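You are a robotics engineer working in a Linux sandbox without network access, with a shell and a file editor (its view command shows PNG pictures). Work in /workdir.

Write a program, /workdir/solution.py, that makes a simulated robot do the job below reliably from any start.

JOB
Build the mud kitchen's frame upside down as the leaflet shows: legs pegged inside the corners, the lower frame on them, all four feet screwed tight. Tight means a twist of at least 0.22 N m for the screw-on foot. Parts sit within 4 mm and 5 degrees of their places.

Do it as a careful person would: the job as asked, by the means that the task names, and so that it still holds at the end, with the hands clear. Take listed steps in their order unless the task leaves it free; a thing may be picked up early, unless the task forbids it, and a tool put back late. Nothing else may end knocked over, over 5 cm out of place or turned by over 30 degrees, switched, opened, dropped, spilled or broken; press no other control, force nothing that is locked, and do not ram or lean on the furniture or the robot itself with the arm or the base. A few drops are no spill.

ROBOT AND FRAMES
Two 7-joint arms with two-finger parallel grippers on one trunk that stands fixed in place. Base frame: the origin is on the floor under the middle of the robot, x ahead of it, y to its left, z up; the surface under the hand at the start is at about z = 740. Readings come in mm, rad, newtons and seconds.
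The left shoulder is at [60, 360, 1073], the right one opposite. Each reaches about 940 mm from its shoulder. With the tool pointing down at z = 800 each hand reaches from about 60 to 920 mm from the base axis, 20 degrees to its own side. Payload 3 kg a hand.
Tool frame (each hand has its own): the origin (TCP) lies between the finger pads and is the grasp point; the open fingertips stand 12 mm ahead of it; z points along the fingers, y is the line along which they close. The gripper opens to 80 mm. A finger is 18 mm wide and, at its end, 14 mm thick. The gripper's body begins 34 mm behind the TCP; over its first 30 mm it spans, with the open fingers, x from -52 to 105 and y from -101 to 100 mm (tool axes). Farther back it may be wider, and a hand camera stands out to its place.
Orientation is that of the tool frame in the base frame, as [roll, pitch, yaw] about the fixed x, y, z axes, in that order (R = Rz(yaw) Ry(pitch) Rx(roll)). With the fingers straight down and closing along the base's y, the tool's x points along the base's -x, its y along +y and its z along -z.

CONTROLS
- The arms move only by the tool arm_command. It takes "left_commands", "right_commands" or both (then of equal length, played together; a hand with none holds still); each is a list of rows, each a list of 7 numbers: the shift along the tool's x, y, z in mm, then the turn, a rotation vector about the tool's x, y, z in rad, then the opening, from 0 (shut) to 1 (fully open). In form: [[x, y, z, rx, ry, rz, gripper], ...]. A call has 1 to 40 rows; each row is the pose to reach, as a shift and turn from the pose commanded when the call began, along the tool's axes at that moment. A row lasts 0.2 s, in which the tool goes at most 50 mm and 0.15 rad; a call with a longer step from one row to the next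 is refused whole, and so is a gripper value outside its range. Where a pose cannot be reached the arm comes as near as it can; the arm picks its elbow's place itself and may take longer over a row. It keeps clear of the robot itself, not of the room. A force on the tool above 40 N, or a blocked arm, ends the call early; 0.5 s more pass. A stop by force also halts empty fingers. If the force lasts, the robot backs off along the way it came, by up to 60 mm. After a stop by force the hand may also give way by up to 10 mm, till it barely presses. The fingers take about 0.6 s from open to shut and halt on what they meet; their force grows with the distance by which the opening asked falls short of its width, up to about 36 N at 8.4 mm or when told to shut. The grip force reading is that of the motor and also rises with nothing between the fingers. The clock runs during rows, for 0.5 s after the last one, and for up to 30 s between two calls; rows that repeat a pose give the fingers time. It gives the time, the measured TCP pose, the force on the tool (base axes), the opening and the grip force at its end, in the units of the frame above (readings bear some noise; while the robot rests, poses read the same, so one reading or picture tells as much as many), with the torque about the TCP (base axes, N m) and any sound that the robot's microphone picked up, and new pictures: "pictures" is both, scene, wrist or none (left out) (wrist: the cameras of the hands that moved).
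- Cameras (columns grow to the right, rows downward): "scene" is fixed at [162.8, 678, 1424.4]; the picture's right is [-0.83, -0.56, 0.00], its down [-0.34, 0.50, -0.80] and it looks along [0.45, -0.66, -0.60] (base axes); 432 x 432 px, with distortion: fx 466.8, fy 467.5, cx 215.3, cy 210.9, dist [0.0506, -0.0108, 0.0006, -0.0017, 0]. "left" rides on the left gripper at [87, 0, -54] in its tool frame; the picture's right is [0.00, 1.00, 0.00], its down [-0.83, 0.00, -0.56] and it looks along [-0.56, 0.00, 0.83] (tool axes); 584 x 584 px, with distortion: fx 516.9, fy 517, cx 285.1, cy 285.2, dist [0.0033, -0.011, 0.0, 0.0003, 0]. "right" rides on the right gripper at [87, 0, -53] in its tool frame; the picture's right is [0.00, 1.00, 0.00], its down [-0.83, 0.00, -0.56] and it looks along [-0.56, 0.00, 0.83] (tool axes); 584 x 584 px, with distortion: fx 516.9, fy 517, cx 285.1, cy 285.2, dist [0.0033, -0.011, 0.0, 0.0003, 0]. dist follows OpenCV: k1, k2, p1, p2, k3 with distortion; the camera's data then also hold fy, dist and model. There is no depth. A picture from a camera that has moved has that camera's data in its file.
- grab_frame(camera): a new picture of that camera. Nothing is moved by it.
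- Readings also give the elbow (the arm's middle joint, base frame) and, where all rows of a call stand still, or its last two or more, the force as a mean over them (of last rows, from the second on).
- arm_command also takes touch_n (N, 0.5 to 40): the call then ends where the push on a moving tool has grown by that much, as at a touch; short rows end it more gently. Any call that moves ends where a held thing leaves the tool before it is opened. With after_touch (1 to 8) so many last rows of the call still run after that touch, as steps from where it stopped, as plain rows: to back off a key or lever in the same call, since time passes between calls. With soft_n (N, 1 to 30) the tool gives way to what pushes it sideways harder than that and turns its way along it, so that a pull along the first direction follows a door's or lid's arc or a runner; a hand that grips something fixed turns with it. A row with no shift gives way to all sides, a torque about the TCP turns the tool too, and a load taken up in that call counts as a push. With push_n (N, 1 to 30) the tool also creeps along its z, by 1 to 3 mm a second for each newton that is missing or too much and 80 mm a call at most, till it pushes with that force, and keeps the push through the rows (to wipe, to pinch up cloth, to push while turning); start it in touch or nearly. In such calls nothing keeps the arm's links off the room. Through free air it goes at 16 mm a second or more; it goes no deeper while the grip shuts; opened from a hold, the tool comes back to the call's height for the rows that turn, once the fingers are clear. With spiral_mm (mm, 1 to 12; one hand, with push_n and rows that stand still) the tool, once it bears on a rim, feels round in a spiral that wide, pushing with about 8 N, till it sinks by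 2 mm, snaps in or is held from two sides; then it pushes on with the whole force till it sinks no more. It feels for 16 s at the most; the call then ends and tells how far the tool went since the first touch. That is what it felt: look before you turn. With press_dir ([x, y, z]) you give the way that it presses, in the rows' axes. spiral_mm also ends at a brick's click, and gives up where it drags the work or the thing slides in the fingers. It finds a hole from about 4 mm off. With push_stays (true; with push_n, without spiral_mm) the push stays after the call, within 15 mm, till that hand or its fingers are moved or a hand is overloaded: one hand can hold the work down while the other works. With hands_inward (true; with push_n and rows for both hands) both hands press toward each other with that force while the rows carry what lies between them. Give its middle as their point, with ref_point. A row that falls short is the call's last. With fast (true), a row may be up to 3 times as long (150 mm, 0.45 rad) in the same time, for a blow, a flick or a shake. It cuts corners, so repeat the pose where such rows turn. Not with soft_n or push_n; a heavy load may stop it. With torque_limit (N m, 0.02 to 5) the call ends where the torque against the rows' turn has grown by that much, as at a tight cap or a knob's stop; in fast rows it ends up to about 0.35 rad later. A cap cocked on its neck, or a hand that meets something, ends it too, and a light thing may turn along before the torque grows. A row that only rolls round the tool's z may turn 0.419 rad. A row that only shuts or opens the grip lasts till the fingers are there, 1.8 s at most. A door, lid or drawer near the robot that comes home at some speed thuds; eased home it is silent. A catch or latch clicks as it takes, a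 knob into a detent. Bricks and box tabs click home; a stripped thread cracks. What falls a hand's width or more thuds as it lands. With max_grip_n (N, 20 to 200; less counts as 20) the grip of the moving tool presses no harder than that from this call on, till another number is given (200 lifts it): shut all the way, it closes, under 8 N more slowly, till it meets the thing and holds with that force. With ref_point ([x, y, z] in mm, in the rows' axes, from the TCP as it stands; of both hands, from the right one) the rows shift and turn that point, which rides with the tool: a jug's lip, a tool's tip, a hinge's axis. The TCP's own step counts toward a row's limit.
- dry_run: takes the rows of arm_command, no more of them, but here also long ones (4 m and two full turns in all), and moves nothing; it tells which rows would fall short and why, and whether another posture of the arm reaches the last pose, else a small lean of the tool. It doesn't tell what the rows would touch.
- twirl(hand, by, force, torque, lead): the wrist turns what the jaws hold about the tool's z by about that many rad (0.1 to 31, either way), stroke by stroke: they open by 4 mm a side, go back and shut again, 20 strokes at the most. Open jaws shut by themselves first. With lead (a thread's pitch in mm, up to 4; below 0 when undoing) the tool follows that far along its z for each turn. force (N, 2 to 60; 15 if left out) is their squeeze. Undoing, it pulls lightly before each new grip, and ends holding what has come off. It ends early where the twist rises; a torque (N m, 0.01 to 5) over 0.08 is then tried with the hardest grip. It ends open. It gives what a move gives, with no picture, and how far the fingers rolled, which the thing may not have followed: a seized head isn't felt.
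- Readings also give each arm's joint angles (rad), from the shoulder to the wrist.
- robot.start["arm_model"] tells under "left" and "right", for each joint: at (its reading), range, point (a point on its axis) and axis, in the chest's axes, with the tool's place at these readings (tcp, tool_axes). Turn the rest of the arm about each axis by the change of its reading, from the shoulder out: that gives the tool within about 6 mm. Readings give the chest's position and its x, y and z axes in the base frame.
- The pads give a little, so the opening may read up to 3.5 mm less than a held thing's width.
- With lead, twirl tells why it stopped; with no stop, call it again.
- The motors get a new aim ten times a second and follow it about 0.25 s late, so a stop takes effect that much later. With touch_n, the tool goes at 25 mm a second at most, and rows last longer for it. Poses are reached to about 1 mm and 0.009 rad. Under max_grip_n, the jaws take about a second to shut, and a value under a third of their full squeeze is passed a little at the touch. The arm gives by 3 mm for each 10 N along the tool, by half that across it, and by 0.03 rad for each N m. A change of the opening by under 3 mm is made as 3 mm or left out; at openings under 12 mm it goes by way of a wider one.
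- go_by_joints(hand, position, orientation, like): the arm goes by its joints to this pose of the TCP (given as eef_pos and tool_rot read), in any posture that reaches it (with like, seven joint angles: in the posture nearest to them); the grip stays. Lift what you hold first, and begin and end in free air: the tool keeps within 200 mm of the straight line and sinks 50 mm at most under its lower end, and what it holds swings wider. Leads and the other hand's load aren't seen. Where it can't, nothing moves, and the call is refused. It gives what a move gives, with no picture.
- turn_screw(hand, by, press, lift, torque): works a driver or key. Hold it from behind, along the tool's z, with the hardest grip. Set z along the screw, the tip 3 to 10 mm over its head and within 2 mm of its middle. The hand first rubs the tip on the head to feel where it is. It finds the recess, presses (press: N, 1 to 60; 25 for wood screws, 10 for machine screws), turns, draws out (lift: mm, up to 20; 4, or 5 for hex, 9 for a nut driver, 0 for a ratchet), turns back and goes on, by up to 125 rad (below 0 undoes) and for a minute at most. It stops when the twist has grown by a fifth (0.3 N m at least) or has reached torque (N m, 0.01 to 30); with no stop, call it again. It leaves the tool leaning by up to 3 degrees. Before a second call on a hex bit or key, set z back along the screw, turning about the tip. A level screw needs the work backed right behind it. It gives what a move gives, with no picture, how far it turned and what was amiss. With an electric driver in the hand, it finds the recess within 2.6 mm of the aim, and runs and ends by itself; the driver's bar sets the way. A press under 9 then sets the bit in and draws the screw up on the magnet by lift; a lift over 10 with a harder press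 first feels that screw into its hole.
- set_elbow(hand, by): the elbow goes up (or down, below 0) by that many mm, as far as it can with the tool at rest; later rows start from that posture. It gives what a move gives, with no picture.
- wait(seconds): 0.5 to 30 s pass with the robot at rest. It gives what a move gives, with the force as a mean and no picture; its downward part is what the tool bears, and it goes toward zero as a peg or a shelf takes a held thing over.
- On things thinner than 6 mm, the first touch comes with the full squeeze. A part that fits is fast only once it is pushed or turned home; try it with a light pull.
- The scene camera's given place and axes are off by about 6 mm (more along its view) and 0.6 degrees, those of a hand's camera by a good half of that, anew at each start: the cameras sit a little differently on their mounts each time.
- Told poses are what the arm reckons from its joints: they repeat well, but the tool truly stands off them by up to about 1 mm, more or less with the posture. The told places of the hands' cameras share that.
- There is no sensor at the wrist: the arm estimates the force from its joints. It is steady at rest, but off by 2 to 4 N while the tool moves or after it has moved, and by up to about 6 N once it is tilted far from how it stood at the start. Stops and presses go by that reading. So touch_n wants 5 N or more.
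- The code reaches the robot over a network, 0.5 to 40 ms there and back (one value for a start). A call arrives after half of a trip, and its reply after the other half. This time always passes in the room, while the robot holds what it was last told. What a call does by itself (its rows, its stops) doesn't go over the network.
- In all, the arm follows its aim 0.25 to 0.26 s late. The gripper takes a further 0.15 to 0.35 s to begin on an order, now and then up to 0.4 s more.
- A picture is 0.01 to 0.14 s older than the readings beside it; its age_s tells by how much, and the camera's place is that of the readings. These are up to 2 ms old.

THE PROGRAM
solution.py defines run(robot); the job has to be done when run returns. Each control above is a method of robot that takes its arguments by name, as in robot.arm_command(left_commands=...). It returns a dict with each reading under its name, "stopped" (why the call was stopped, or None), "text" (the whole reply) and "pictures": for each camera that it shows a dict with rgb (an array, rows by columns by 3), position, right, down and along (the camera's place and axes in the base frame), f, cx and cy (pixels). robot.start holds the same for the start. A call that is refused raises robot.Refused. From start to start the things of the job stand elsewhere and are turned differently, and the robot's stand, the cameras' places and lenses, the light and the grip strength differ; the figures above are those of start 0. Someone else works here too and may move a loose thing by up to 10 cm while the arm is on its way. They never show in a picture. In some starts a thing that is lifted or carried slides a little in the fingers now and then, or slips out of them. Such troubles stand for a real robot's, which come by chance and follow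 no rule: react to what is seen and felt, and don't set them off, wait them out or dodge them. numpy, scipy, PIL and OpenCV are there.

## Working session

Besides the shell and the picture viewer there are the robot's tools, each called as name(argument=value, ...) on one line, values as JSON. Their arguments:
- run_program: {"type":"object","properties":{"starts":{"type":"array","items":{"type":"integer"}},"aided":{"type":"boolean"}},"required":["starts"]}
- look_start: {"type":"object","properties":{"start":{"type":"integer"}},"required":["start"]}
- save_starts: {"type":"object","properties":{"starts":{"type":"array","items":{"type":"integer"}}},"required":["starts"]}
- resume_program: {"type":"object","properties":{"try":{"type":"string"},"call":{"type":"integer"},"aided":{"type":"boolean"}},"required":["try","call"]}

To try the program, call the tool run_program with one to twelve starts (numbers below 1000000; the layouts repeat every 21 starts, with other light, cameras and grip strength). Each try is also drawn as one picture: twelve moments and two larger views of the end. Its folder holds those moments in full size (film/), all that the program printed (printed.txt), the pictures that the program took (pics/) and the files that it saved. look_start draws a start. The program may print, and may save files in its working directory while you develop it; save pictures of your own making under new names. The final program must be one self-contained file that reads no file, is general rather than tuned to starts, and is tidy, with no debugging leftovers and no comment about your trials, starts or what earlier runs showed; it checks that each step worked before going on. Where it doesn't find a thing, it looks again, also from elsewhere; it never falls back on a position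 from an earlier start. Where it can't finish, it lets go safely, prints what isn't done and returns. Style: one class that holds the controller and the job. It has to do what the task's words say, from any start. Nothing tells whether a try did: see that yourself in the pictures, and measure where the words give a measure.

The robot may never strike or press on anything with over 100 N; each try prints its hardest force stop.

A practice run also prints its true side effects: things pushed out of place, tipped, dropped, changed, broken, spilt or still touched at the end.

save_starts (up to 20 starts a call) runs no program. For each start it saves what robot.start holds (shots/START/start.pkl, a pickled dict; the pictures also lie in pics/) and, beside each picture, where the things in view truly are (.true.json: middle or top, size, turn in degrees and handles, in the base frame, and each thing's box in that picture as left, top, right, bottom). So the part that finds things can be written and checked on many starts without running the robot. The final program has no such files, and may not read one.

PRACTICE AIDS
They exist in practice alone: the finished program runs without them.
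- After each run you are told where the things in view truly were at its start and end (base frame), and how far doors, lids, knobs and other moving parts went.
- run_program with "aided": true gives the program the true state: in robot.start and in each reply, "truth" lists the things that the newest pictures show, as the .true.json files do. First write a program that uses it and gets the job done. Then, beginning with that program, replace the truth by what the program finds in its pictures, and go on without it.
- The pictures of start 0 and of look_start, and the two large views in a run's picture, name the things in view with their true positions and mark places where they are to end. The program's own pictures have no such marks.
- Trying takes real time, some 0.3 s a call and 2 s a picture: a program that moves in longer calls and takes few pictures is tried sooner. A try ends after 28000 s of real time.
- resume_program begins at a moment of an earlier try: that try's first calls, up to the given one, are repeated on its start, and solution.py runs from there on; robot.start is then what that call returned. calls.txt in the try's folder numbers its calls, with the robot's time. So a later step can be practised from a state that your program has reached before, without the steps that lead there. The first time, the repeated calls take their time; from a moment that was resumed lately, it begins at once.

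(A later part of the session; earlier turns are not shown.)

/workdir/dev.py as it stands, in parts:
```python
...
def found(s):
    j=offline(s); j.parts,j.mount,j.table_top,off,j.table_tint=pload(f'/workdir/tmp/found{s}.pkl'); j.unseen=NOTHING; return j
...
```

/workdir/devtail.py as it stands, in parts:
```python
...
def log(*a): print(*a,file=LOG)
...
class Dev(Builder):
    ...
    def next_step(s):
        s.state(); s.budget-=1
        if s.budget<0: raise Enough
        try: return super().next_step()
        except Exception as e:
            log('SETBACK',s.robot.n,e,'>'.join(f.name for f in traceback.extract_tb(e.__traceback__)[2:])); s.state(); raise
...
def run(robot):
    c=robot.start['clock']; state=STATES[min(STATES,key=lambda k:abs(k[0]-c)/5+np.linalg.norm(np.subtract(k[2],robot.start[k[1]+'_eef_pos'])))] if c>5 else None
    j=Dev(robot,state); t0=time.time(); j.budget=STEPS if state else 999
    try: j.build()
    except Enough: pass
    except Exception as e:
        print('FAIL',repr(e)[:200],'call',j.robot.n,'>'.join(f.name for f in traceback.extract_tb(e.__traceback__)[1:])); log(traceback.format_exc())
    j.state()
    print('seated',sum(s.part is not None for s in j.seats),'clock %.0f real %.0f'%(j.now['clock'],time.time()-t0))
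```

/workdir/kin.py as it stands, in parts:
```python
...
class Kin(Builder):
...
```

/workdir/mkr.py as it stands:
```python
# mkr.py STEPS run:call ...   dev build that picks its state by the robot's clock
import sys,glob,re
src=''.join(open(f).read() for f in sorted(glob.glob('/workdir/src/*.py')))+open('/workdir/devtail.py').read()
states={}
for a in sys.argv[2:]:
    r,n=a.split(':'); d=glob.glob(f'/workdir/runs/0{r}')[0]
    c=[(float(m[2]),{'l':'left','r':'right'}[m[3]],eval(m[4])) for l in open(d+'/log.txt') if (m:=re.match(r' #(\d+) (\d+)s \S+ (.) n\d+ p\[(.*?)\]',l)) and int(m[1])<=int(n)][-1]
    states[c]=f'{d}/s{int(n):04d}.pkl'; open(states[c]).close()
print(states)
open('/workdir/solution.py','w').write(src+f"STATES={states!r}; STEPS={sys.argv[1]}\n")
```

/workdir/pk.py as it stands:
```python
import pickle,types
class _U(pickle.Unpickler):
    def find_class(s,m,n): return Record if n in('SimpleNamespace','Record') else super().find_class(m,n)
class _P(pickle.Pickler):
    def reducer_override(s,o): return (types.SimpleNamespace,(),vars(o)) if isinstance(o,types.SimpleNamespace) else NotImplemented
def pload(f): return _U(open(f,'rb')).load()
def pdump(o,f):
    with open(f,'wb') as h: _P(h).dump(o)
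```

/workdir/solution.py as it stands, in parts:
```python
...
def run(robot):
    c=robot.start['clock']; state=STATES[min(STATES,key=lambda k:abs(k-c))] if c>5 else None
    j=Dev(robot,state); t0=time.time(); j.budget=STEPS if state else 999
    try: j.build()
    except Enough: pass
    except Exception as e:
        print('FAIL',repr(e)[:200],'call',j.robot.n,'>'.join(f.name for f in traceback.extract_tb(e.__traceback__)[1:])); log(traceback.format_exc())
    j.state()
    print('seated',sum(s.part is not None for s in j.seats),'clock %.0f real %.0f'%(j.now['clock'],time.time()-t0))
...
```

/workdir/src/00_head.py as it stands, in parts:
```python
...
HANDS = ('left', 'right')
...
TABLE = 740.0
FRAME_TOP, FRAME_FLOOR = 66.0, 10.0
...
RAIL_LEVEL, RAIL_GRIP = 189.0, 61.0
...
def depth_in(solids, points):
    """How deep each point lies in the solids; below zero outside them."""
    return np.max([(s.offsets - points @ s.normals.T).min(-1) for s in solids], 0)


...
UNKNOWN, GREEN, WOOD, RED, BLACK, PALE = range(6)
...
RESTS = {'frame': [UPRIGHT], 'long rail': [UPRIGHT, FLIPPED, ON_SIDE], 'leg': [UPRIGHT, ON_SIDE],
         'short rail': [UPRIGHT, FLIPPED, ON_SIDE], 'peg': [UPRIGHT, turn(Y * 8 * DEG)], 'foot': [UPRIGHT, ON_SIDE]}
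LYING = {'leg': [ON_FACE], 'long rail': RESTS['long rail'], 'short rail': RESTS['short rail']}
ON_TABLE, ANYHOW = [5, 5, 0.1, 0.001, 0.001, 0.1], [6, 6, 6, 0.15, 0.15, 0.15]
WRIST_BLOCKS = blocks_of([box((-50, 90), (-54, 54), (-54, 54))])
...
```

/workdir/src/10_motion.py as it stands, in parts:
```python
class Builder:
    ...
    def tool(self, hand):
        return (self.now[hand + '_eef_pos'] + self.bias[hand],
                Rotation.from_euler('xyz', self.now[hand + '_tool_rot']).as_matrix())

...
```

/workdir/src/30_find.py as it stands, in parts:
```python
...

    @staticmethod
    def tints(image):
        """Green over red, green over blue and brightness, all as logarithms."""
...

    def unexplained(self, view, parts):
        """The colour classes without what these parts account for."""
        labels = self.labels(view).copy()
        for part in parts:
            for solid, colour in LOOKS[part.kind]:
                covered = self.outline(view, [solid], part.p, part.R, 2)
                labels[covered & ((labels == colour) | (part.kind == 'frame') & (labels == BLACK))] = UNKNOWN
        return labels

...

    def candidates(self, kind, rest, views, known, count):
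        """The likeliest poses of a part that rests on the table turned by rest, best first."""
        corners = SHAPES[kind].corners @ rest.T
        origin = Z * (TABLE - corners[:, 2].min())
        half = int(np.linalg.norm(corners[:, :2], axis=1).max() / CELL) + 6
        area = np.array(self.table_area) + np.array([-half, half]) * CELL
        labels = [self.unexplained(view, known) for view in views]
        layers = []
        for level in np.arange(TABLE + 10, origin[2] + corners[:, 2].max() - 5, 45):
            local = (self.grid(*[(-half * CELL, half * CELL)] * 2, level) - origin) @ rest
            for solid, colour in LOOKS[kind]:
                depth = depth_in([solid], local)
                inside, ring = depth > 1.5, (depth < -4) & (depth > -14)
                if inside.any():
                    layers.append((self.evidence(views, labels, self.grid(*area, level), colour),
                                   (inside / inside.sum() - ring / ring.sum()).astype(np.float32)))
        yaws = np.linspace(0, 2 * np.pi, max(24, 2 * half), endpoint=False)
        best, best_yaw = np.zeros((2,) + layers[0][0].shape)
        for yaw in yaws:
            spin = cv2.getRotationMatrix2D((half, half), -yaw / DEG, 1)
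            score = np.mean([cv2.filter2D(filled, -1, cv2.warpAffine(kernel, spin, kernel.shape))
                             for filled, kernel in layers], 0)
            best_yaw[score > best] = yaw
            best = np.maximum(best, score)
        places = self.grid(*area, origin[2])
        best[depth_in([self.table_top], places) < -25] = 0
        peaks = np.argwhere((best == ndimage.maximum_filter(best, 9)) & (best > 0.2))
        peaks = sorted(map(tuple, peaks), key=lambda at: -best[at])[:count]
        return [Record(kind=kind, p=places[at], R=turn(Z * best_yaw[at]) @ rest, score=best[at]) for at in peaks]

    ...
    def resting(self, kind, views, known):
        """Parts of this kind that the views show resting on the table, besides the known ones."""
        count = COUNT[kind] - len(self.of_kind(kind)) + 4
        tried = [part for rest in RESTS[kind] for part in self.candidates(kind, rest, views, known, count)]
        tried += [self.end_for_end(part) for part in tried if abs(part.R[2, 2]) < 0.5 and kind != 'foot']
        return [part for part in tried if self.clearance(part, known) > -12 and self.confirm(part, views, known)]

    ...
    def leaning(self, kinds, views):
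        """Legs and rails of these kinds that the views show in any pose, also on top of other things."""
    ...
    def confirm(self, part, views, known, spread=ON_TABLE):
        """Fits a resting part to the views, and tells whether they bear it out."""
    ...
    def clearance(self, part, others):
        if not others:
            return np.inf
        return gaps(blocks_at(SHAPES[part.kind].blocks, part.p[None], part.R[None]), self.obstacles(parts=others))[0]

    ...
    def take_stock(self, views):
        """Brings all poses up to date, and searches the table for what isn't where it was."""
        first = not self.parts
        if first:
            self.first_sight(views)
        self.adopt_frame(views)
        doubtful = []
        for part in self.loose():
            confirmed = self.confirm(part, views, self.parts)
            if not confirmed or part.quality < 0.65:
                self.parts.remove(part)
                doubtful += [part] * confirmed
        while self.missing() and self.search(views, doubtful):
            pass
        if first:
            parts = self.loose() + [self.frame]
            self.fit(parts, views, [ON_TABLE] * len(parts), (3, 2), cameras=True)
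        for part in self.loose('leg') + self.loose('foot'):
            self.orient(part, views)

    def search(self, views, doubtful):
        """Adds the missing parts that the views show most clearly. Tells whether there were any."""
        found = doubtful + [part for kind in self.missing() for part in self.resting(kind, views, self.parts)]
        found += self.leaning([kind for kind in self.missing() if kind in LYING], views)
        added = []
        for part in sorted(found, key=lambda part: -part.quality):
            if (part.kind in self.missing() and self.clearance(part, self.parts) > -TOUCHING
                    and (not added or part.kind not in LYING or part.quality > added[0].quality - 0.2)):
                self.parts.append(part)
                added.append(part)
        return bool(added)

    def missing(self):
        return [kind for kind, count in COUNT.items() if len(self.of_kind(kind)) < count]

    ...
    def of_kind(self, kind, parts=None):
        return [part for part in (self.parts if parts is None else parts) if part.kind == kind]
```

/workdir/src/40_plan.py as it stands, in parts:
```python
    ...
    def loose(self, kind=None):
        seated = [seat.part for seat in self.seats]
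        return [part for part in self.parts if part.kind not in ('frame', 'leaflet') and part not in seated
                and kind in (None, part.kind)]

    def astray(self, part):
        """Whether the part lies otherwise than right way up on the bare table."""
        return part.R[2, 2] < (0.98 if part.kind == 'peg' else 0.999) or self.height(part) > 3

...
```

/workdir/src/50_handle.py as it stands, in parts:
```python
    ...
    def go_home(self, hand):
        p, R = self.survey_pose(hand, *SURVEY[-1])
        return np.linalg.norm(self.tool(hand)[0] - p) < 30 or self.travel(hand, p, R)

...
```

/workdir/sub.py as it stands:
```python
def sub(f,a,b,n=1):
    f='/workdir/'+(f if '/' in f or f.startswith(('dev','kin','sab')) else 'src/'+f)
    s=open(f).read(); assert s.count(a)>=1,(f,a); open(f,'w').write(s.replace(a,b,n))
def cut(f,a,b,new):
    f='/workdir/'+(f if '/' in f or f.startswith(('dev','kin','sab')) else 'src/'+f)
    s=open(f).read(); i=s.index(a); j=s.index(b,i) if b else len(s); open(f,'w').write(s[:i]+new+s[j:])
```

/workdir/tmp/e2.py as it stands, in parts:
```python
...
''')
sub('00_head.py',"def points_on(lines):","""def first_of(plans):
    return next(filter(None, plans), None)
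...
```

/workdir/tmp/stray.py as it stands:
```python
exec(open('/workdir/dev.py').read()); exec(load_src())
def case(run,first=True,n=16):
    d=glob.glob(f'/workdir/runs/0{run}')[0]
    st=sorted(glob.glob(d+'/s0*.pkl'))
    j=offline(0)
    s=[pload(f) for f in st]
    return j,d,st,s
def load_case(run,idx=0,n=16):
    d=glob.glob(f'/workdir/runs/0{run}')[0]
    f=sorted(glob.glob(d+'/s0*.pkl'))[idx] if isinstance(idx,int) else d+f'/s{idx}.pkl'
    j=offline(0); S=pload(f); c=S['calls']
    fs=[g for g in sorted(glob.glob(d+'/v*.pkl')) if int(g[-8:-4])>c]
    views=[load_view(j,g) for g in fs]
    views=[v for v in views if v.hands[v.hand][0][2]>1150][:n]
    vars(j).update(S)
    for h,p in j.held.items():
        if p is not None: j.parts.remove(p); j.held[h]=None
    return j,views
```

resume_program(try="029_start50", call=81, aided=true)

```text
start 50: the program ran to its end; ended at 919 s after 391 calls; force stops 0; side effects: fr peg3 on the floor; picture: runs/035_start50/film.png
truly, at the start (base frame, mm): upturned top frame middle [634.0, 13.0, 773.0], turned -86.0 degrees; pine leg middle [772.0, 344.0, 839.0], turned -129.0 degrees; red locking peg middle [454.0, 268.0, 751.0], turned -9.0 degrees; pine leg middle [762.0, -336.0, 839.0], turned 60.0 degrees; red locking peg middle [471.0, -271.0, 751.0], turned -24.0 degrees; pine leg middle [633.0, -283.0, 839.0], turned 38.0 degrees; red locking peg middle [577.0, -238.0, 751.0], turned -23.0 degrees; pine leg middle [643.0, 247.0, 839.0], turned -76.0 degrees; red locking peg middle [519.0, 266.0, 751.0], turned 1.0 degrees; long lower rail middle [674.0, 461.0, 749.0], turned -174.0 degrees; short lower rail middle [546.0, 378.0, 749.0], turned -8.0 degrees; long lower rail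 middle [685.0, -431.0, 749.0], turned 4.0 degrees; short lower rail middle [557.0, -368.0, 749.0], turned -4.0 degrees; screw-on foot middle [769.0, 270.0, 750.0], turned 68.0 degrees; screw-on foot middle [793.0, -267.0, 750.0], turned -166.0 degrees; screw-on foot middle [657.0, -534.0, 750.0], turned -56.0 degrees
truly, at the end (base frame, mm): upturned top frame middle [634.0, 13.0, 773.0], turned -86.0 degrees; pine leg middle [772.0, 344.0, 839.0], turned -129.0 degrees; red locking peg middle [430.0, 278.0, 751.0], turned -66.0 degrees; pine leg middle [762.0, -336.0, 839.0], turned 60.0 degrees; red locking peg middle [471.0, -271.0, 751.0], turned -24.0 degrees; pine leg middle [633.0, -283.0, 839.0], turned 38.0 degrees; red locking peg middle [577.0, -238.0, 751.0], turned -23.0 degrees; pine leg middle [615.0, 303.0, 839.0], turned -76.0 degrees; red locking peg middle [549.0, 4.0, 11.0], turned 59.0 degrees; long lower rail middle [674.0, 461.0, 749.0], turned -174.0 degrees; short lower rail middle [546.0, 378.0, 749.0], turned -8.0 degrees; long lower rail middle [685.0, -431.0, 749.0], turned 4.0 degrees; short lower rail middle [557.0, -368.0, 749.0], turned -4.0 degrees; screw-on foot middle [769.0, 270.0, 750.0], turned 68.0 degrees; screw-on foot middle [760.0, -230.0, 757.0], turned -175.0 degrees; screw-on foot middle [657.0, -534.0, 750.0], turned -56.0 degrees
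setback: the frame is not to be seen
setback: the frame is not to be seen
setback: the frame is not to be seen
setback: the frame is not to be seen
setback: the frame is not to be seen
setback: the frame is not to be seen
not done: 4 of 4 for 'leg', 4 of 4 for 'peg', 2 of 2 for 'long rail', 2 of 2 for 'short rail', 4 of 4 for 'foot'
seated 0 clock 919 real 1333
```

resume_program(try="029_start43", call=88, aided=true)

```text
start 43: the program ran to its end; ended at 625 s after 251 calls; force stops 0; side effects: none; picture: runs/036_start43/film.png
truly, at the start (base frame, mm): upturned top frame middle [750.0, -12.0, 773.0], turned 0.0 degrees; pine leg middle [688.0, 146.0, 839.0], turned 56.0 degrees; red locking peg middle [570.0, 377.0, 751.0], turned -38.0 degrees; pine leg middle [783.0, -271.0, 839.0], turned -88.0 degrees; red locking peg middle [557.0, -210.0, 751.0], turned -25.0 degrees; pine leg middle [757.0, -197.0, 839.0], turned -36.0 degrees; red locking peg middle [652.0, -240.0, 751.0], turned -2.0 degrees; pine leg middle [716.0, 277.0, 839.0], turned -89.0 degrees; red locking peg middle [582.0, 250.0, 751.0], turned -20.0 degrees; long lower rail middle [943.0, 415.0, 749.0], turned -140.0 degrees; short lower rail middle [843.0, 170.0, 749.0], turned -2.0 degrees; long lower rail middle [700.0, -445.0, 749.0], turned -155.0 degrees; short lower rail middle [665.0, -322.0, 749.0], turned 1.0 degrees; screw-on foot middle [688.0, 346.0, 750.0], turned -96.0 degrees; screw-on foot middle [835.0, -191.0, 750.0], turned 105.0 degrees; screw-on foot middle [520.0, -109.0, 750.0], turned 148.0 degrees
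truly, at the end (base frame, mm): upturned top frame middle [750.0, -12.0, 773.0], turned 0.0 degrees; pine leg middle [720.0, 449.0, 839.0], turned -46.0 degrees; red locking peg middle [570.0, 377.0, 751.0], turned -38.0 degrees; pine leg middle [783.0, -271.0, 839.0], turned -88.0 degrees; red locking peg middle [544.0, -247.0, 751.0], turned -11.0 degrees; pine leg middle [757.0, -197.0, 839.0], turned -36.0 degrees; red locking peg middle [687.0, -173.0, 751.0], turned 74.0 degrees; pine leg middle [716.0, 277.0, 839.0], turned -89.0 degrees; red locking peg middle [582.0, 250.0, 751.0], turned -20.0 degrees; long lower rail middle [943.0, 415.0, 749.0], turned -140.0 degrees; short lower rail middle [843.0, 170.0, 749.0], turned -2.0 degrees; long lower rail middle [700.0, -445.0, 749.0], turned -155.0 degrees; short lower rail middle [660.0, -301.0, 749.0], turned -41.0 degrees; screw-on foot middle [688.0, 346.0, 750.0], turned -96.0 degrees; screw-on foot middle [835.0, -191.0, 750.0], turned 105.0 degrees; screw-on foot middle [652.0, -119.0, 816.0], turned 100.0 degrees
setback: the short rail isn't where it was
seated 0 clock 625 real 452
```

```bash
cd /workdir; python3 - <<'EOF'
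import re
s=open('mkr.py').read()
a=s.index("    c=[float"); b=s.index("\n",a)
s=s[:a]+r"""    c=[(float(m[2]),{'l':'left','r':'right'}[m[3]],eval(m[4])) for l in open(d+'/log.txt') if (m:=re.match(r' #(\d+) (\d+)s \S+ (.) n\d+ p\[(.*?)\]',l)) and int(m[1])<=int(n)][-1]"""+s[b:]
open('mkr.py','w').write(s)
from sub import *
sub('devtail.py',"key=lambda k:abs(k-c))","key=lambda k:abs(k[0]-c)/5+np.linalg.norm(np.subtract(k[2],robot.start[k[1]+'_eef_pos'])))")
EOF
for r in 034_start51 036_start43; do echo == $r; grep "^PLAN\|^SETBACK\|drag\|draw_off<drag" runs/$r/log.txt | cut -c1-200; grep -A2 "look . hover<drag" runs/$r/log.txt | grep fit; done
```

```text
== 034_start51
PLAN leg [869.05 266.59 754.48] DRAG [774.05 431.13 754.48]
 #189 look l hover<drag<relocate
 #190 367s go<drag l n3 p[879.8, 276.4, 810.4] F[-0.1, -0.8, -1.6] w0.0 q[ 0.1  1.2 -0.2  1.   0.8  0.8 -1.5]    
 #191 368s drag<relocate l n2 p[882.8, 265.7, 790.7] F[-0.3, 0.4, 0.8] w0.0 q[ 0.1  1.2 -0.2  0.9  0.8  0.8 -1.5]    
 #192 370s drag<relocate l n5 p[887.1, 262.4, 784.9] F[-1.8, 0.9, 0.0] w0.0 q[ 0.1  1.3 -0.2  0.9  0.8  0.8 -1.4] {'touch_n': 6}  STOP row 5 (left hand): F changed by as much as was asked; the command
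 #193 377s drag<relocate l n33 p[798.2, 421.5, 784.7] F[4.9, -5.0, 22.5] w0.0 q[-0.1  0.9 -0.1  1.4  0.9  0.7 -1.9] {'push_n': 10}   
 #195 380s draw_off<drag l n3 p[781.4, 443.0, 812.3] F[0.2, -1.1, -3.0] w0.0 q[-0.1  0.8 -0.1  1.5  0.9  0.8 -1.9]    
 #197 look l hover<drag<relocate
PLAN leg [773.99 431.6  754.49] PASS [ 750. -120.  740.]
SETBACK 221  next_righting
    fit leg [871.08 265.1  754.48] d[ 2.03 -1.49  0.01] r[-0.02 -0.02 -0.14] q0.94 n175
    fit leg [773.99 431.6  754.49] d[-0.05  0.46  0.01] r[-0.02 -0.03  0.33] q0.90 n168
== 036_start43
PLAN leg [729.11  56.37 764.49] PASS [720. 450. 740.]
PLAN short rail [ 595.52 -173.59  754.49] DRAG [ 583.37 -242.53  754.49]
 #214 look l hover<drag<relocate
 #215 407s go<drag l n3 p[576.9, -181.3, 811.4] F[-1.6, -1.9, 2.6] w0.0 q[ 1.   0.9 -0.2  1.4 -0.5  0.7  1.7]    
 #216 408s drag<relocate l n2 p[586.2, -176.6, 791.8] F[0.8, -2.6, 2.6] w0.0 q[ 1.   1.  -0.2  1.4 -0.5  0.7  1.7]    
 #217 409s drag<relocate l n5 p[590.5, -176.1, 785.3] F[-1.2, -0.7, 2.8] w0.0 q[ 1.   1.  -0.2  1.4 -0.5  0.7  1.7] {'touch_n': 6}  STOP row 5 (left hand): F changed by as much as was asked; the comma
 #218 412s drag<relocate l n12 p[585.1, -242.5, 771.7] F[-1.1, -2.2, 2.9] w0.0 q[ 1.   1.2 -0.2  1.  -0.5  0.9  1.6] {'push_n': 10}   
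 #220 414s draw_off<drag l n2 p[561.3, -250.7, 814.6] F[0.3, -0.6, 2.0] w0.0 q[ 1.1  1.1 -0.2  1.1 -0.5  0.9  1.6]    
 #222 look l hover<drag<relocate
SETBACK 222 the short rail isn't where it was relocate>relocate>drag>recheck
PLAN short rail [ 591.11 -197.61  752.19] PARK [ 660. -300.  749.]
SETBACK 339  next_righting
    fit short rail [ 595.36 -173.42  754.47] d[-0.17  0.17 -0.03] r[-0.    0.01 -0.17] q0.88 n209
    fit short rail [ 586.54 -242.27  754.5 ] d[3.17 0.26 0.  ] r[0.   0.   0.35] q0.07 n16
```

```bash
cd /workdir; cat > tmp/k2.py <<'EOF'
import sys
A=sys.argv[1:]; sys.argv=sys.argv[:1]
src=open('/workdir/kin.py').read()
head,tail=src.split("for st in map(int")
exec(head)
import collections
S=collections.defaultdict(lambda:np.zeros(6))
old=Kin.follow
def follow(s,hand,places,turns,**o):
    part=s.held[hand]
    if part is not None and part.kind!='frame':
        P=places+turns@part.in_hand[0]; L=(P-s.frame.p)@s.frame.R
        over=(np.abs(L[:,0])<180)&(np.abs(L[:,1])<120); inside=(np.abs(L[:,0])<150)&(np.abs(L[:,1])<80)
        edge=depth_in([s.table_top],P)<40
        if len(places)>4 and not o: S[part.kind]+=(len(P),over.sum(),inside.sum(),edge.sum(),(P[:,2]-740).sum(),1)
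    return old(s,hand,places,turns,**o)
Kin.follow=follow
for st in map(int,A):
    j=found(st); j.__class__=Kin; j.frame=j.of_kind('frame')[0]; j.work_pose=j.frame; j.rowsn=j.looks=0; j.doing=''
    try:
        for h in sorted(HANDS,key=lambda h:-abs(j.tool(h)[0][1]))*2: j.go_home(h)
        for k in range(70):
            if not j.next_step(): break
    except Setback as e: print(st,'!!!',e)
    print(st,j.log.count('>'),end='; ')
print()
for k,v in S.items(): print(k,'rows/move %.1f over %.2f inside %.2f edge %.2f height %.0f'%(v[0]/v[5],*(v[1:5]/v[0])))
EOF
export OMP_NUM_THREADS=1 OPENBLAS_NUM_THREADS=1; (timeout 570 python3 tmp/k2.py 0 1 2 3 4 5 6 7 8 9 > tmp/o1 2>&1 &  timeout 570 python3 tmp/k2.py 10 11 12 13 14 15 16 17 18 19 > tmp/o2 2>&1; wait); cat tmp/o1 tmp/o2
```

```text
0 3; 1 11; 2 5; 3 5; 4 5; 5 4; 6 4; 7 6; 8 5; 9 6; 
leg rows/move 15.9 over 0.22 inside 0.01 edge 0.02 height 108
peg rows/move 9.3 over 0.00 inside 0.00 edge 0.04 height 128
long rail rows/move 20.5 over 0.31 inside 0.19 edge 0.01 height 224
short rail rows/move 14.1 over 0.16 inside 0.07 edge 0.00 height 205
foot rows/move 21.1 over 0.07 inside 0.01 edge 0.04 height 193
10 6; 11 3; 12 4; 13 6; 14 4; 15 2; 16 2; 17 4; 18 3; 19 2; 
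foot rows/move 20.0 over 0.08 inside 0.02 edge 0.03 height 198
leg rows/move 16.5 over 0.28 inside 0.01 edge 0.00 height 107
peg rows/move 7.7 over 0.00 inside 0.00 edge 0.11 height 96
long rail rows/move 18.4 over 0.33 inside 0.17 edge 0.01 height 221
short rail rows/move 13.3 over 0.21 inside 0.11 edge 0.00 height 210
```

```bash
cd /workdir; cat > tmp/e3.py <<'EOF'
import sys; sys.path.insert(0,'/workdir')
from sub import *
sub('30_find.py','''    def unexplained(self, view, parts):
        """The colour classes without what these parts account for."""''','''    def unexplained(self, view, parts, shadows=True):
        """The colour classes without what these parts account for, the frame's dark shadows too if asked."""''')
sub('30_find.py',"(part.kind == 'frame') & (labels == BLACK))]","(shadows and part.kind == 'frame') & (labels == BLACK))]")
sub('30_find.py','''    def candidates(self, kind, rest, views, known, count):
        """The likeliest poses of a part that rests on the table turned by rest, best first."""''','''    def candidates(self, kind, rest, views, known, count, ground=TABLE):
        """The likeliest poses of a part that rests at the height of the ground, turned by rest; best first."""''')
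sub('30_find.py',"origin = Z * (TABLE - corners[:, 2].min())","origin = Z * (ground - corners[:, 2].min())")
sub('30_find.py',"labels = [self.unexplained(view, known) for view in views]","labels = [self.unexplained(view, known, ground == TABLE) for view in views]")
sub('30_find.py',"np.arange(TABLE + 10, origin[2]","np.arange(ground + 10, origin[2]")
sub('30_find.py','''    @staticmethod
    def end_for_end''','''    def perched(self, views):
        """Missing pegs and feet that the views show on top of other parts."""
        tried = [part for kind in self.missing() if kind in ('peg', 'foot') for rest in RESTS[kind] for level in PERCHES
                 for part in self.candidates(kind, rest, views, self.parts, 3, TABLE + level)]
        return [part for part in tried if self.clearance(part, self.parts) < 12
                and self.confirm(part, views, self.parts, ANYHOW) and part.quality > 0.6]

    @staticmethod
    def end_for_end''')
cut('30_find.py',"        while self.missing() and self.search(views, doubtful):","        if first:\n            parts =",'''        while self.adopt(doubtful + self.search(views)) or self.adopt(self.perched(views)):
            pass
''')
cut('30_find.py',"    def search(self, views, doubtful):","        added = []",'''    def search(self, views):
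        """What the views show of the missing parts; each may come up several times."""
        found = [part for kind in self.missing() for part in self.resting(kind, views, self.parts)]
        return found + self.leaning([kind for kind in self.missing() if kind in LYING], views)

    def adopt(self, found):
        """Takes the clearest of the found parts for the missing ones. Tells whether there were any."""
''')
sub('00_head.py',"ON_TABLE, ANYHOW =","PERCHES = FRAME_FLOOR, 18.0, FRAME_TOP, RAIL_LEVEL + 9\nON_TABLE, ANYHOW =")
EOF
python3 tmp/e3.py; cat > tmp/p2.py <<'EOF'
exec(open('/workdir/tmp/stray.py').read())
for r in sys.argv[1:]:
    j,views=load_case(r); t=time.time(); j.take_stock(views)
    truth=pickle.load(open(glob.glob(f'/workdir/runs/0{r}')[0]+'/truth.pkl','rb'))
    print(r,'missing',j.missing(),'%.0fs'%(time.time()-t),[(p.kind,p.p.round().tolist(),round(float(p.R[2,2]),2),round(float(p.quality),2)) for p in j.loose() if j.astray(p) and p.kind in('peg','foot')],
      'TRUE',[(t['name'][-4:],np.round(t['centre']).tolist()) for t in truth.values() if ('peg' in t['name'] or 'foot' in t['name']) and abs(t['centre'][2]-750.5)>2],flush=True)
EOF
export OMP_NUM_THREADS=1 OPENBLAS_NUM_THREADS=1; (timeout 570 python3 tmp/p2.py 29_start{42,43,45,46,47} > tmp/o1 2>&1 &  timeout 570 python3 tmp/p2.py 29_start{48,49,50,51,52} > tmp/o2 2>&1; wait); cat tmp/o1 tmp/o2
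```

```text
29_start42 missing ['leg', 'foot'] 51s [] TRUE [('foot', [218.0, -278.0, 10.0])]
29_start43 missing [] 41s [('foot', [653.0, -120.0, 807.0], 1.0, 0.89)] TRUE [('foot', [652.0, -119.0, 816.0])]
29_start45 missing [] 29s [('foot', [1130.0, -277.0, 760.0], -1.0, 0.83)] TRUE []
29_start46 missing [] 34s [('foot', [519.0, 122.0, 760.0], -1.0, 0.6)] TRUE []
29_start47 missing ['peg'] 69s [('foot', [749.0, 153.0, 757.0], 0.0, 0.91)] TRUE []
29_start48 missing ['peg'] 56s [] TRUE []
29_start49 missing [] 33s [('foot', [763.0, 300.0, 757.0], -0.0, 0.68)] TRUE []
29_start50 missing ['peg'] 39s [('foot', [759.0, -241.0, 757.0], 0.0, 0.89)] TRUE [(' peg', [549.0, 4.0, 11.0])]
29_start51 missing [] 56s [('foot', [652.0, -151.0, 803.0], 1.0, 0.72)] TRUE [('foot', [654.0, -154.0, 814.0])]
29_start52 missing ['peg'] 49s [('foot', [747.0, -689.0, 757.0], -0.0, 0.56)] TRUE []
```

```bash
cd /workdir; ls runs/029_start47 | grep -v "pkl$"; cat > tmp/q3.py <<'EOF'
exec(open('/workdir/tmp/stray.py').read())
for r,kind in [('29_start42','leg'),('29_start47','peg'),('29_start48','peg'),('29_start52','peg')]:
    d=glob.glob(f'/workdir/runs/0{r}')[0]
    print(r,[l.strip()[:70] for l in open(d+'/log.txt') if l.startswith('DROP '+kind)])
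    pts=set()
    for f in sorted(glob.glob(d+'/v*.pkl'))[-48:]:
        for t in pload(f)[0]['truth'] or []:
            if kind in t['name']: pts.add(tuple(np.round(np.array(t['centre'])/3).astype(int)*3))
    print('   ',[tuple(map(int,p)) for p in pts])
EOF
python3 tmp/q3.py
```

```text
calls.txt
film
film.png
log.txt
pics
printed.txt
solution.py
29_start42 ['DROP leg [ 476.74 -448.88  873.83] [-0.17 -0.01  0.99]']
    [(672, -534, 768), (678, -531, 768), (546, 366, 840), (684, -528, 768), (657, -543, 768), (681, -528, 768), (510, -528, 870), (696, 99, 840), (654, -543, 768), (663, -540, 768), (666, -537, 768), (645, -549, 768), (510, -528, 840), (780, -468, 840), (630, -555, 771), (639, -552, 771), (621, -558, 771), (675, -534, 768)]
29_start47 ['DROP peg [ 489.39 -302.56  916.62] [0.42 0.   0.91]']
    []
29_start48 ['DROP peg [467.57 334.91 833.13] [-0.41  0.    0.91]']
    []
29_start52 ['DROP peg [359.96 129.64 849.02] [0.07 0.   1.  ]']
    [(588, -405, 750), (498, 174, 750), (405, -417, 750), (672, 240, 12)]
```

```bash
cd /workdir; python3 mkr.py 4 29_start43:88 29_start46:90 29_start50:81 29_start51:88 29_start47:88; echo "ALLKINDS=True" >> solution.py; python3 -m py_compile solution.py
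```

```text
{(159.0, 'left', (729.5, 73.6, 1096.6)): '/workdir/runs/029_start43/s0088.pkl', (154.0, 'right', (750.4, -91.3, 1121.6)): '/workdir/runs/029_start46/s0090.pkl', (151.0, 'left', (616.6, 303.7, 1092.7)): '/workdir/runs/029_start50/s0081.pkl', (153.0, 'left', (817.2, 313.5, 1131.5)): '/workdir/runs/029_start51/s0088.pkl', (151.0, 'left', (779.6, 119.0, 1067.1)): '/workdir/runs/029_start47/s0088.pkl'}
```

resume_program(try="029_start50", call=81, aided=true)

```text
start 50: the program ran to its end; ended at 420 s after 129 calls; force stops 0; side effects: fr peg3 on the floor; picture: runs/037_start50/film.png
truly, at the start (base frame, mm): upturned top frame middle [634.0, 13.0, 773.0], turned -86.0 degrees; pine leg middle [772.0, 344.0, 839.0], turned -129.0 degrees; red locking peg middle [454.0, 268.0, 751.0], turned -9.0 degrees; pine leg middle [762.0, -336.0, 839.0], turned 60.0 degrees; red locking peg middle [471.0, -271.0, 751.0], turned -24.0 degrees; pine leg middle [633.0, -283.0, 839.0], turned 38.0 degrees; red locking peg middle [577.0, -238.0, 751.0], turned -23.0 degrees; pine leg middle [643.0, 247.0, 839.0], turned -76.0 degrees; red locking peg middle [519.0, 266.0, 751.0], turned 1.0 degrees; long lower rail middle [674.0, 461.0, 749.0], turned -174.0 degrees; short lower rail middle [546.0, 378.0, 749.0], turned -8.0 degrees; long lower rail middle [685.0, -431.0, 749.0], turned 4.0 degrees; short lower rail middle [557.0, -368.0, 749.0], turned -4.0 degrees; screw-on foot middle [769.0, 270.0, 750.0], turned 68.0 degrees; screw-on foot middle [793.0, -267.0, 750.0], turned -166.0 degrees; screw-on foot middle [657.0, -534.0, 750.0], turned -56.0 degrees
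truly, at the end (base frame, mm): upturned top frame middle [634.0, 13.0, 773.0], turned -86.0 degrees; pine leg middle [772.0, 344.0, 839.0], turned -129.0 degrees; red locking peg middle [430.0, 278.0, 751.0], turned -66.0 degrees; pine leg middle [811.0, -509.0, 839.0], turned 60.0 degrees; red locking peg middle [471.0, -271.0, 751.0], turned -24.0 degrees; pine leg middle [633.0, -283.0, 839.0], turned 38.0 degrees; red locking peg middle [577.0, -238.0, 751.0], turned -23.0 degrees; pine leg middle [615.0, 303.0, 839.0], turned -76.0 degrees; red locking peg middle [549.0, 4.0, 11.0], turned 59.0 degrees; long lower rail middle [674.0, 461.0, 749.0], turned -174.0 degrees; short lower rail middle [546.0, 378.0, 749.0], turned -8.0 degrees; long lower rail middle [685.0, -431.0, 749.0], turned 4.0 degrees; short lower rail middle [557.0, -368.0, 749.0], turned -4.0 degrees; screw-on foot middle [769.0, 270.0, 750.0], turned 68.0 degrees; screw-on foot middle [760.0, -244.0, 750.0], turned 162.0 degrees; screw-on foot middle [657.0, -534.0, 750.0], turned -56.0 degrees
seated 0 clock 420 real 309
```

resume_program(try="029_start46", call=90, aided=true)

```text
start 46: the program ran to its end; ended at 432 s after 156 calls; force stops 0; side effects: none; picture: runs/038_start46/film.png
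truly, at the start (base frame, mm): upturned top frame middle [563.0, -59.0, 773.0], turned -179.0 degrees; pine leg middle [530.0, 508.0, 839.0], turned 82.0 degrees; red locking peg middle [433.0, 229.0, 751.0], turned -21.0 degrees; pine leg middle [798.0, -117.0, 839.0], turned -15.0 degrees; red locking peg middle [423.0, -267.0, 751.0], turned -34.0 degrees; pine leg middle [725.0, -321.0, 839.0], turned -155.0 degrees; red locking peg middle [510.0, -247.0, 751.0], turned -20.0 degrees; pine leg middle [527.0, 365.0, 839.0], turned -141.0 degrees; red locking peg middle [504.0, 274.0, 751.0], turned -16.0 degrees; long lower rail middle [650.0, 465.0, 749.0], turned -87.0 degrees; short lower rail middle [697.0, 172.0, 749.0], turned 35.0 degrees; long lower rail middle [603.0, -514.0, 749.0], turned 147.0 degrees; short lower rail middle [519.0, -378.0, 749.0], turned 0.0 degrees; screw-on foot middle [495.0, 194.0, 750.0], turned 18.0 degrees; screw-on foot middle [726.0, -250.0, 750.0], turned -27.0 degrees; screw-on foot middle [624.0, -276.0, 750.0], turned -174.0 degrees
truly, at the end (base frame, mm): upturned top frame middle [563.0, -59.0, 773.0], turned -179.0 degrees; pine leg middle [530.0, 508.0, 839.0], turned 82.0 degrees; pine leg middle [786.0, 57.0, 755.0], turned 80.0 degrees; pine leg middle [725.0, -321.0, 839.0], turned -155.0 degrees; red locking peg middle [502.0, -247.0, 751.0], turned -7.0 degrees; long lower rail middle [650.0, 465.0, 749.0], turned -87.0 degrees; short lower rail middle [697.0, 172.0, 749.0], turned 35.0 degrees; long lower rail middle [603.0, -514.0, 749.0], turned 147.0 degrees; short lower rail middle [570.0, -360.0, 749.0], turned -11.0 degrees; screw-on foot middle [726.0, -250.0, 750.0], turned -27.0 degrees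; screw-on foot middle [624.0, -276.0, 750.0], turned -175.0 degrees
setback: the right hand didn't get through
setback: the leg isn't between the fingers as it should be
seated 0 clock 432 real 291
```

```bash
cd /workdir; grep "^PLAN\|^SETBACK" runs/037_start50/log.txt runs/038_start46/log.txt | cut -c1-170; sed -n '/^PLAN foot/,/^STATE/p' runs/037_start50/log.txt | tail -12 | cut -c1-170; awk '/^PLAN leg/{p=1} p{print} /^SETBACK/{p=0}' runs/038_start46/log.txt | cut -c1-220 | head -50
```

```text
runs/037_start50/log.txt:PLAN leg [ 759.83 -336.82  739.99] PARK [ 810. -510.  740.]
runs/037_start50/log.txt:PLAN foot [ 758.66 -241.62  756.95] TIP [ 758.28 -238.66  751.96]
runs/037_start50/log.txt:SETBACK 210  next_righting
runs/038_start46/log.txt:PLAN leg [845.14 -79.   755.  ] PARK [810. -30. 740.]
runs/038_start46/log.txt:SETBACK 132 the right hand didn't get through relocate>relocate>bring>go
runs/038_start46/log.txt:PLAN leg [844.6  -76.83 754.97] PARK [810. -30. 740.]
runs/038_start46/log.txt:SETBACK 184 the leg isn't between the fingers as it should be relocate>relocate>bring>go>check_grip
runs/038_start46/log.txt:PLAN leg [802.48 -78.28 755.28] DRAG [809.42 -38.89 755.28]
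runs/038_start46/log.txt:PLAN short rail [ 549.05 -298.6   761.66] PARK [ 570. -360.  749.]
 #204 414s go<bring r n6 p[761.3, -238.0, 794.9] F[-0.2, -1.5, 1.6] w32.8 q[-0.2  1.2  0.5  1.1  0.   1.3 -1.8]    
 #205 look r check_load<bring<relocate
    fit foot [ 758.22 -238.92  782.28] d[-0.39 -0.29 -0.01] r[-0. -0.  0.] q0.91 n40
    fit foot [ 757.9  -236.76  782.67] d[-0.71  1.87  0.37] r[-4.1  -1.35  0.8 ] q1.00 n42
PUT [ 758.28 -238.66  751.96]
 #206 416s put_down<put_down r n8 p[761.7, -237.8, 764.1] F[-1.1, -2.1, 2.3] w32.8 q[-0.2  1.2  0.5  1.   0.   1.3 -1.8] {'touch_n': 10}   
 #207 417s set_jaws<draw_off r n1 p[761.5, -237.8, 763.5] F[-0.7, -1.5, 0.0] w49.8 q[-0.2  1.2  0.5  1.   0.   1.3 -1.8]    
 #208 418s draw_off<let_go r n3 p[778.8, -262.3, 809.7] F[-0.5, 0.2, -0.8] w49.8 q[-0.2  1.2  0.5  0.9  0.   1.4 -1.8]    
 #209 420s go<hover r n2 p[777.3, -307.8, 843.2] F[-0.4, -1.6, 0.4] w49.8 q[-0.3  1.1  0.5  0.9  0.   1.5 -1.9]    
 #210 look r hover<put_down<put_down
    fit foot [ 758.24 -239.92  751.96] d[-0.03 -1.25 -0.01] r[ 0.   -0.   -6.74] q0.48 n39
STATE 210
PLAN leg [845.14 -79.   755.  ] PARK [810. -30. 740.]
PICK leg right [845.14 -79.   755.  ] tilt 14 ease 30
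 #124 237s go<hover r n15 p[675.6, -147.1, 943.1] F[0.6, -1.1, 0.8] w50.0 q[ 2.4 -0.9 -1.9  1.9 -0.9  0.8  0.7]    
 #125 look r hover<pick<pick
    fit leg [845.84 -80.08 754.97] d[ 0.69 -1.07 -0.02] r[-0.    0.01  0.14] q0.82 n156
 #126 238s go<pick r n2 p[710.7, -129.5, 882.5] F[-0.3, -2.1, 0.1] w50.0 q[ 2.6 -1.  -2.1  1.8 -1.   0.8  0.7]    
 #127 239s pick<pick r n2 p[715.3, -125.6, 863.3] F[0.8, -1.2, 0.3] w50.0 q[ 2.6 -1.  -2.1  1.7 -1.   0.8  0.7]    
 #128 240s pick<pick r n3 p[718.3, -122.1, 843.8] F[1.1, -0.5, -0.2] w50.0 q[ 2.6 -1.1 -2.1  1.7 -1.1  0.8  0.7] {'touch_n': 12}   
 #129 242s set_jaws<pick r n1 p[718.4, -122.1, 843.9] F[1.1, -0.6, -0.6] w30.1 q[ 2.6 -1.1 -2.1  1.7 -1.1  0.8  0.7] {'max_grip_n': 200}   
 #130 243s pick<pick r n3 p[718.1, -121.9, 875.9] F[-0.6, -1.2, 0.3] w30.1 q[ 2.6 -1.  -2.1  1.7 -1.   0.8  0.7]    
 #131 look r check_load<pick<pick
    fit leg [847.57 -79.62 786.85] d[2.21 0.29 0.14] r[-0.01 -0.5  -0.06] q0.96 n54
    fit leg [848.62 -79.56 788.18] d[3.25 0.35 1.47] r[ 0.04 -0.99 -0.08] q0.96 n54
 #132 247s go<bring r n24 p[763.4, -78.2, 940.1] F[0.8, -1.1, -2.2] w30.1 q[ 2.9 -1.5 -1.6  1.  -1.2  1.6  1.4]    
SETBACK 132 the right hand didn't get through relocate>relocate>bring>go
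PLAN leg [844.6  -76.83 754.97] PARK [810. -30. 740.]
PICK leg right [844.6  -76.83 754.97] tilt 14 ease 30
 #176 320s go<hover r n23 p[723.9, -138.2, 951.7] F[-0.3, -1.3, 1.6] w50.0 q[ 0.9  0.6 -0.7  1.7  0.7  0.8 -3.5]    
 #177 look r hover<pick<pick
    fit leg [846.02 -78.98 754.96] d[ 1.41 -2.16 -0.01] r[ 0.01 -0.01 -0.16] q0.92 n112
 #178 321s go<pick r n2 p[713.0, -130.4, 882.3] F[0.2, -1.5, 1.3] w50.0 q[ 0.9  0.7 -0.6  1.8  0.8  0.7 -3.6]    
 #179 322s pick<pick r n2 p[715.6, -125.9, 862.9] F[0.1, -2.6, 0.0] w50.0 q[ 0.9  0.7 -0.6  1.7  0.8  0.7 -3.6]    
 #180 323s pick<pick r n2 p[718.3, -122.0, 843.0] F[0.7, -0.9, 0.2] w50.0 q[ 0.8  0.8 -0.6  1.7  0.9  0.7 -3.6] {'touch_n': 12}   
 #181 324s set_jaws<pick r n1 p[718.3, -121.9, 843.0] F[0.7, -1.8, 0.1] w30.1 q[ 0.8  0.8 -0.6  1.7  0.9  0.7 -3.6] {'max_grip_n': 200}   
 #182 326s pick<pick r n3 p[718.3, -122.5, 875.1] F[0.1, -0.6, -1.4] w30.1 q[ 0.9  0.7 -0.6  1.7  0.8  0.7 -3.5]    
 #183 look r check_load<pick<pick
    fit leg [844.77 -78.44 786.8 ] d[-1.24  1.15 -0.25] r[ 0.13 -0.26  0.21] q1.00 n41
    fit leg [845.1  -78.37 786.37] d[-0.92  1.21 -0.69] r[ 0.09 -0.23  0.18] q1.00 n42
 #184 330s go<bring r n25 p[798.2, -36.8, 931.4] F[0.9, -1.2, 1.6] w0.0 q[ 0.6  1.1 -0.6  0.9  1.1  1.3 -1.7]   STOP row 22 (right hand): the held thing left the tool; the commanded pose is now the measured one 
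SETBACK 184 the leg isn't between the fingers as it should be relocate>relocate>bring>go>check_grip
PLAN leg [802.48 -78.28 755.28] DRAG [809.42 -38.89 755.28]
 #221 401s go<hover l n18 p[751.0, 36.2, 895.7] F[0.4, -1.9, -0.1] w0.0 q[ 0.3  0.9  0.3  1.2 -0.2  1.1  0.6]    
 #222 look l hover<drag<relocate
    fit leg [802.33 -79.73 755.24] d[-0.15 -1.45 -0.04] r[-0.02  0.   -0.07] q0.90 n142
 #223 403s go<drag l n3 p[774.9, 35.4, 811.3] F[0.8, -1.9, 0.3] w0.0 q[ 0.3  1.1  0.2  0.9 -0.3  1.1  0.5]    
 #224 404s drag<relocate l n2 p[775.1, 35.8, 790.1] F[0.3, -1.4, -0.7] w0.0 q[ 0.3  1.2  0.2  0.9 -0.3  1.1  0.5]    
 #225 406s drag<relocate l n5 p[775.5, 35.5, 782.3] F[0.3, -0.7, -0.2] w0.0 q[ 0.3  1.2  0.2  0.9 -0.3  1.1  0.5] {'touch_n': 6}  STOP row 5 (left hand): F changed by as much as was asked; the commanded pose now lies on 
 #226 407s drag<relocate l n7 p[783.5, 74.6, 782.2] F[0.2, -3.6, 11.3] w0.0 q[ 0.2  1.2  0.2  1.  -0.3  1.   0.5] {'push_n': 10}   
 #227 408s set_jaws<draw_off l n1 p[783.5, 74.6, 782.2] F[0.4, -3.2, 11.3] w0.0 q[ 0.2  1.2  0.2  1.  -0.3  1.   0.5]    
 #228 409s draw_off<drag l n3 p[781.8, 76.4, 825.4] F[1.6, -0.7, -1.2] w0.0 q[ 0.2  1.1  0.2  1.1 -0.2  1.   0.5]    
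 #229 411s go<hover l n2 p[757.0, 76.0, 892.0] F[1.4, 0.0, -0.8] w0.0 q[ 0.2  0.9  0.3  1.2 -0.2  1.1  0.5]    
 #230 look l hover<drag<relocate
    fit leg [809.83 -39.76 755.23] d[ 0.41 -0.87 -0.04] r[-0.02  0.01  0.16] q0.91 n179
STATE 230
PLAN short rail [ 549.05 -298.6   761.66] PARK [ 570. -360.  749.]
PICK short rail right [ 549.05 -298.6   761.66] tilt 9 ease 30
 #231 416s go_home<go l n17 p[397.6, 599.7, 1199.1] F[0.7, -0.9, -0.7] w0.0 q[-0.4 -0.5 -0.2  2.2 -0.1  1.4 -1.1]    
 #232 419s go<hover r n12 p[529.3, -267.9, 874.0] F[0.0, -2.3, -0.7] w41.9 q[ 1.7  1.3 -1.5  2.3  1.3  1.3  0.1]    
 #233 look r hover<pick<pick
    fit short rail [ 548.95 -299.39  761.66] d[-0.1  -0.79  0.  ] r[0.   0.   0.03] q0.93 n132
```

```bash
cd /workdir; cat > tmp/q4.py <<'EOF'
import re,glob,numpy as np
for f in sorted(glob.glob('runs/028_*/log.txt')+glob.glob('runs/03*/log.txt')):
    o={'l':[],'r':[]}
    for l in open(f):
        if m:=re.match(r' #(\d+) \d+s (\S+) (.) n\d+ p\[(.*?)\].* q\[(.*?)\]',l):
            q=np.array(m[5].split(),float)
            if abs(q[0])>2.2 or abs(q[2])>2.6 or abs(q[4])>2.6: o[m[3]].append((int(m[1]),m[2].split('<')[0],q[[0,1,2,4]].tolist()))
    print(f[5:16],*[f'{h}:{len(v)} {v[0] if v else ""}..{v[-1][0] if v else ""}' for h,v in o.items() if v])
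EOF
python3 tmp/q4.py; grep -h "^SETBACK" runs/028_*/log.txt runs/030_*/log.txt | cut -d' ' -f3- | cut -c1-100 | sort | uniq -c
```

```text
028_start21
028_start26
028_start31
028_start32
028_start33
028_start34
028_start35
028_start36
028_start37
028_start38
028_start39
028_start40
030_start54 r:71 (250, 'carry', [2.4, -0.5, -2.4, -0.1])..719
030_start55
030_start56 l:106 (413, 'go', [2.9, -0.9, -2.1, -0.8])..524
030_start57 l:5 (638, 'survey', [-2.8, -0.6, 1.9, 0.6])..766 r:3 (175, 'carry', [2.3, -1.1, -2.1, -0.9])..182
031_start36 l:14 (198, 'go', [-2.5, -1.1, 2.3, 0.8])..236
032_start37 r:12 (301, 'go_home', [-2.5, 0.8, 2.3, -0.6])..410
033_start57
034_start51 r:6 (108, 'survey', [2.3, 1.3, -2.2, 0.9])..211
035_start50
036_start43
037_start50
038_start46 r:16 (124, 'go', [2.4, -0.9, -1.9, -0.9])..142
      1 a foot isn't where it was fit_next>pick>pick>recheck
     13 a leg is missing fit_next
     13 no leg can be taken fit_next
     27 no long rail can be taken fit_next
      1 the fingers met something on the way to the long rail fit_next>pick>pick
      3 the foot doesn't catch on its stud fit_next>fit_foot
      1 the foot doesn't get tight finish>tighten
      1 the foot isn't between the fingers as it should be fit_next>pick>pick>check_grip
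      2 the foot isn't between the fingers as it should be fit_next>pick>pick>check_load>check_grip
      1 the foot isn't between the fingers as it should be relocate>pick>pick>check_grip
      1 the left hand didn't get through fit_next>fit_foot>bring>go
      1 the leg isn't between the fingers as it should be fit_next>fit_leg>bring>go>check_grip
      3 the leg isn't between the fingers as it should be fit_next>pick>pick>check_load>check_grip
      3 the long rail isn't between the fingers as it should be fit_next>fit_rail>bring>go>check_grip
      1 the peg doesn't find its hole fit_next>fit_peg
      2 the peg isn't between the fingers as it should be fit_next>pick>pick>check_grip
      1 the peg isn't between the fingers as it should be relocate>pick>pick>check_grip
      2 the short rail doesn't go all the way down fit_next>fit_rail
      1 the short rail isn't between the fingers as it should be fit_next>fit_rail>bring>go>check_grip
      1 the short rail isn't between the fingers as it should be fit_next>pick>pick>check_grip
```

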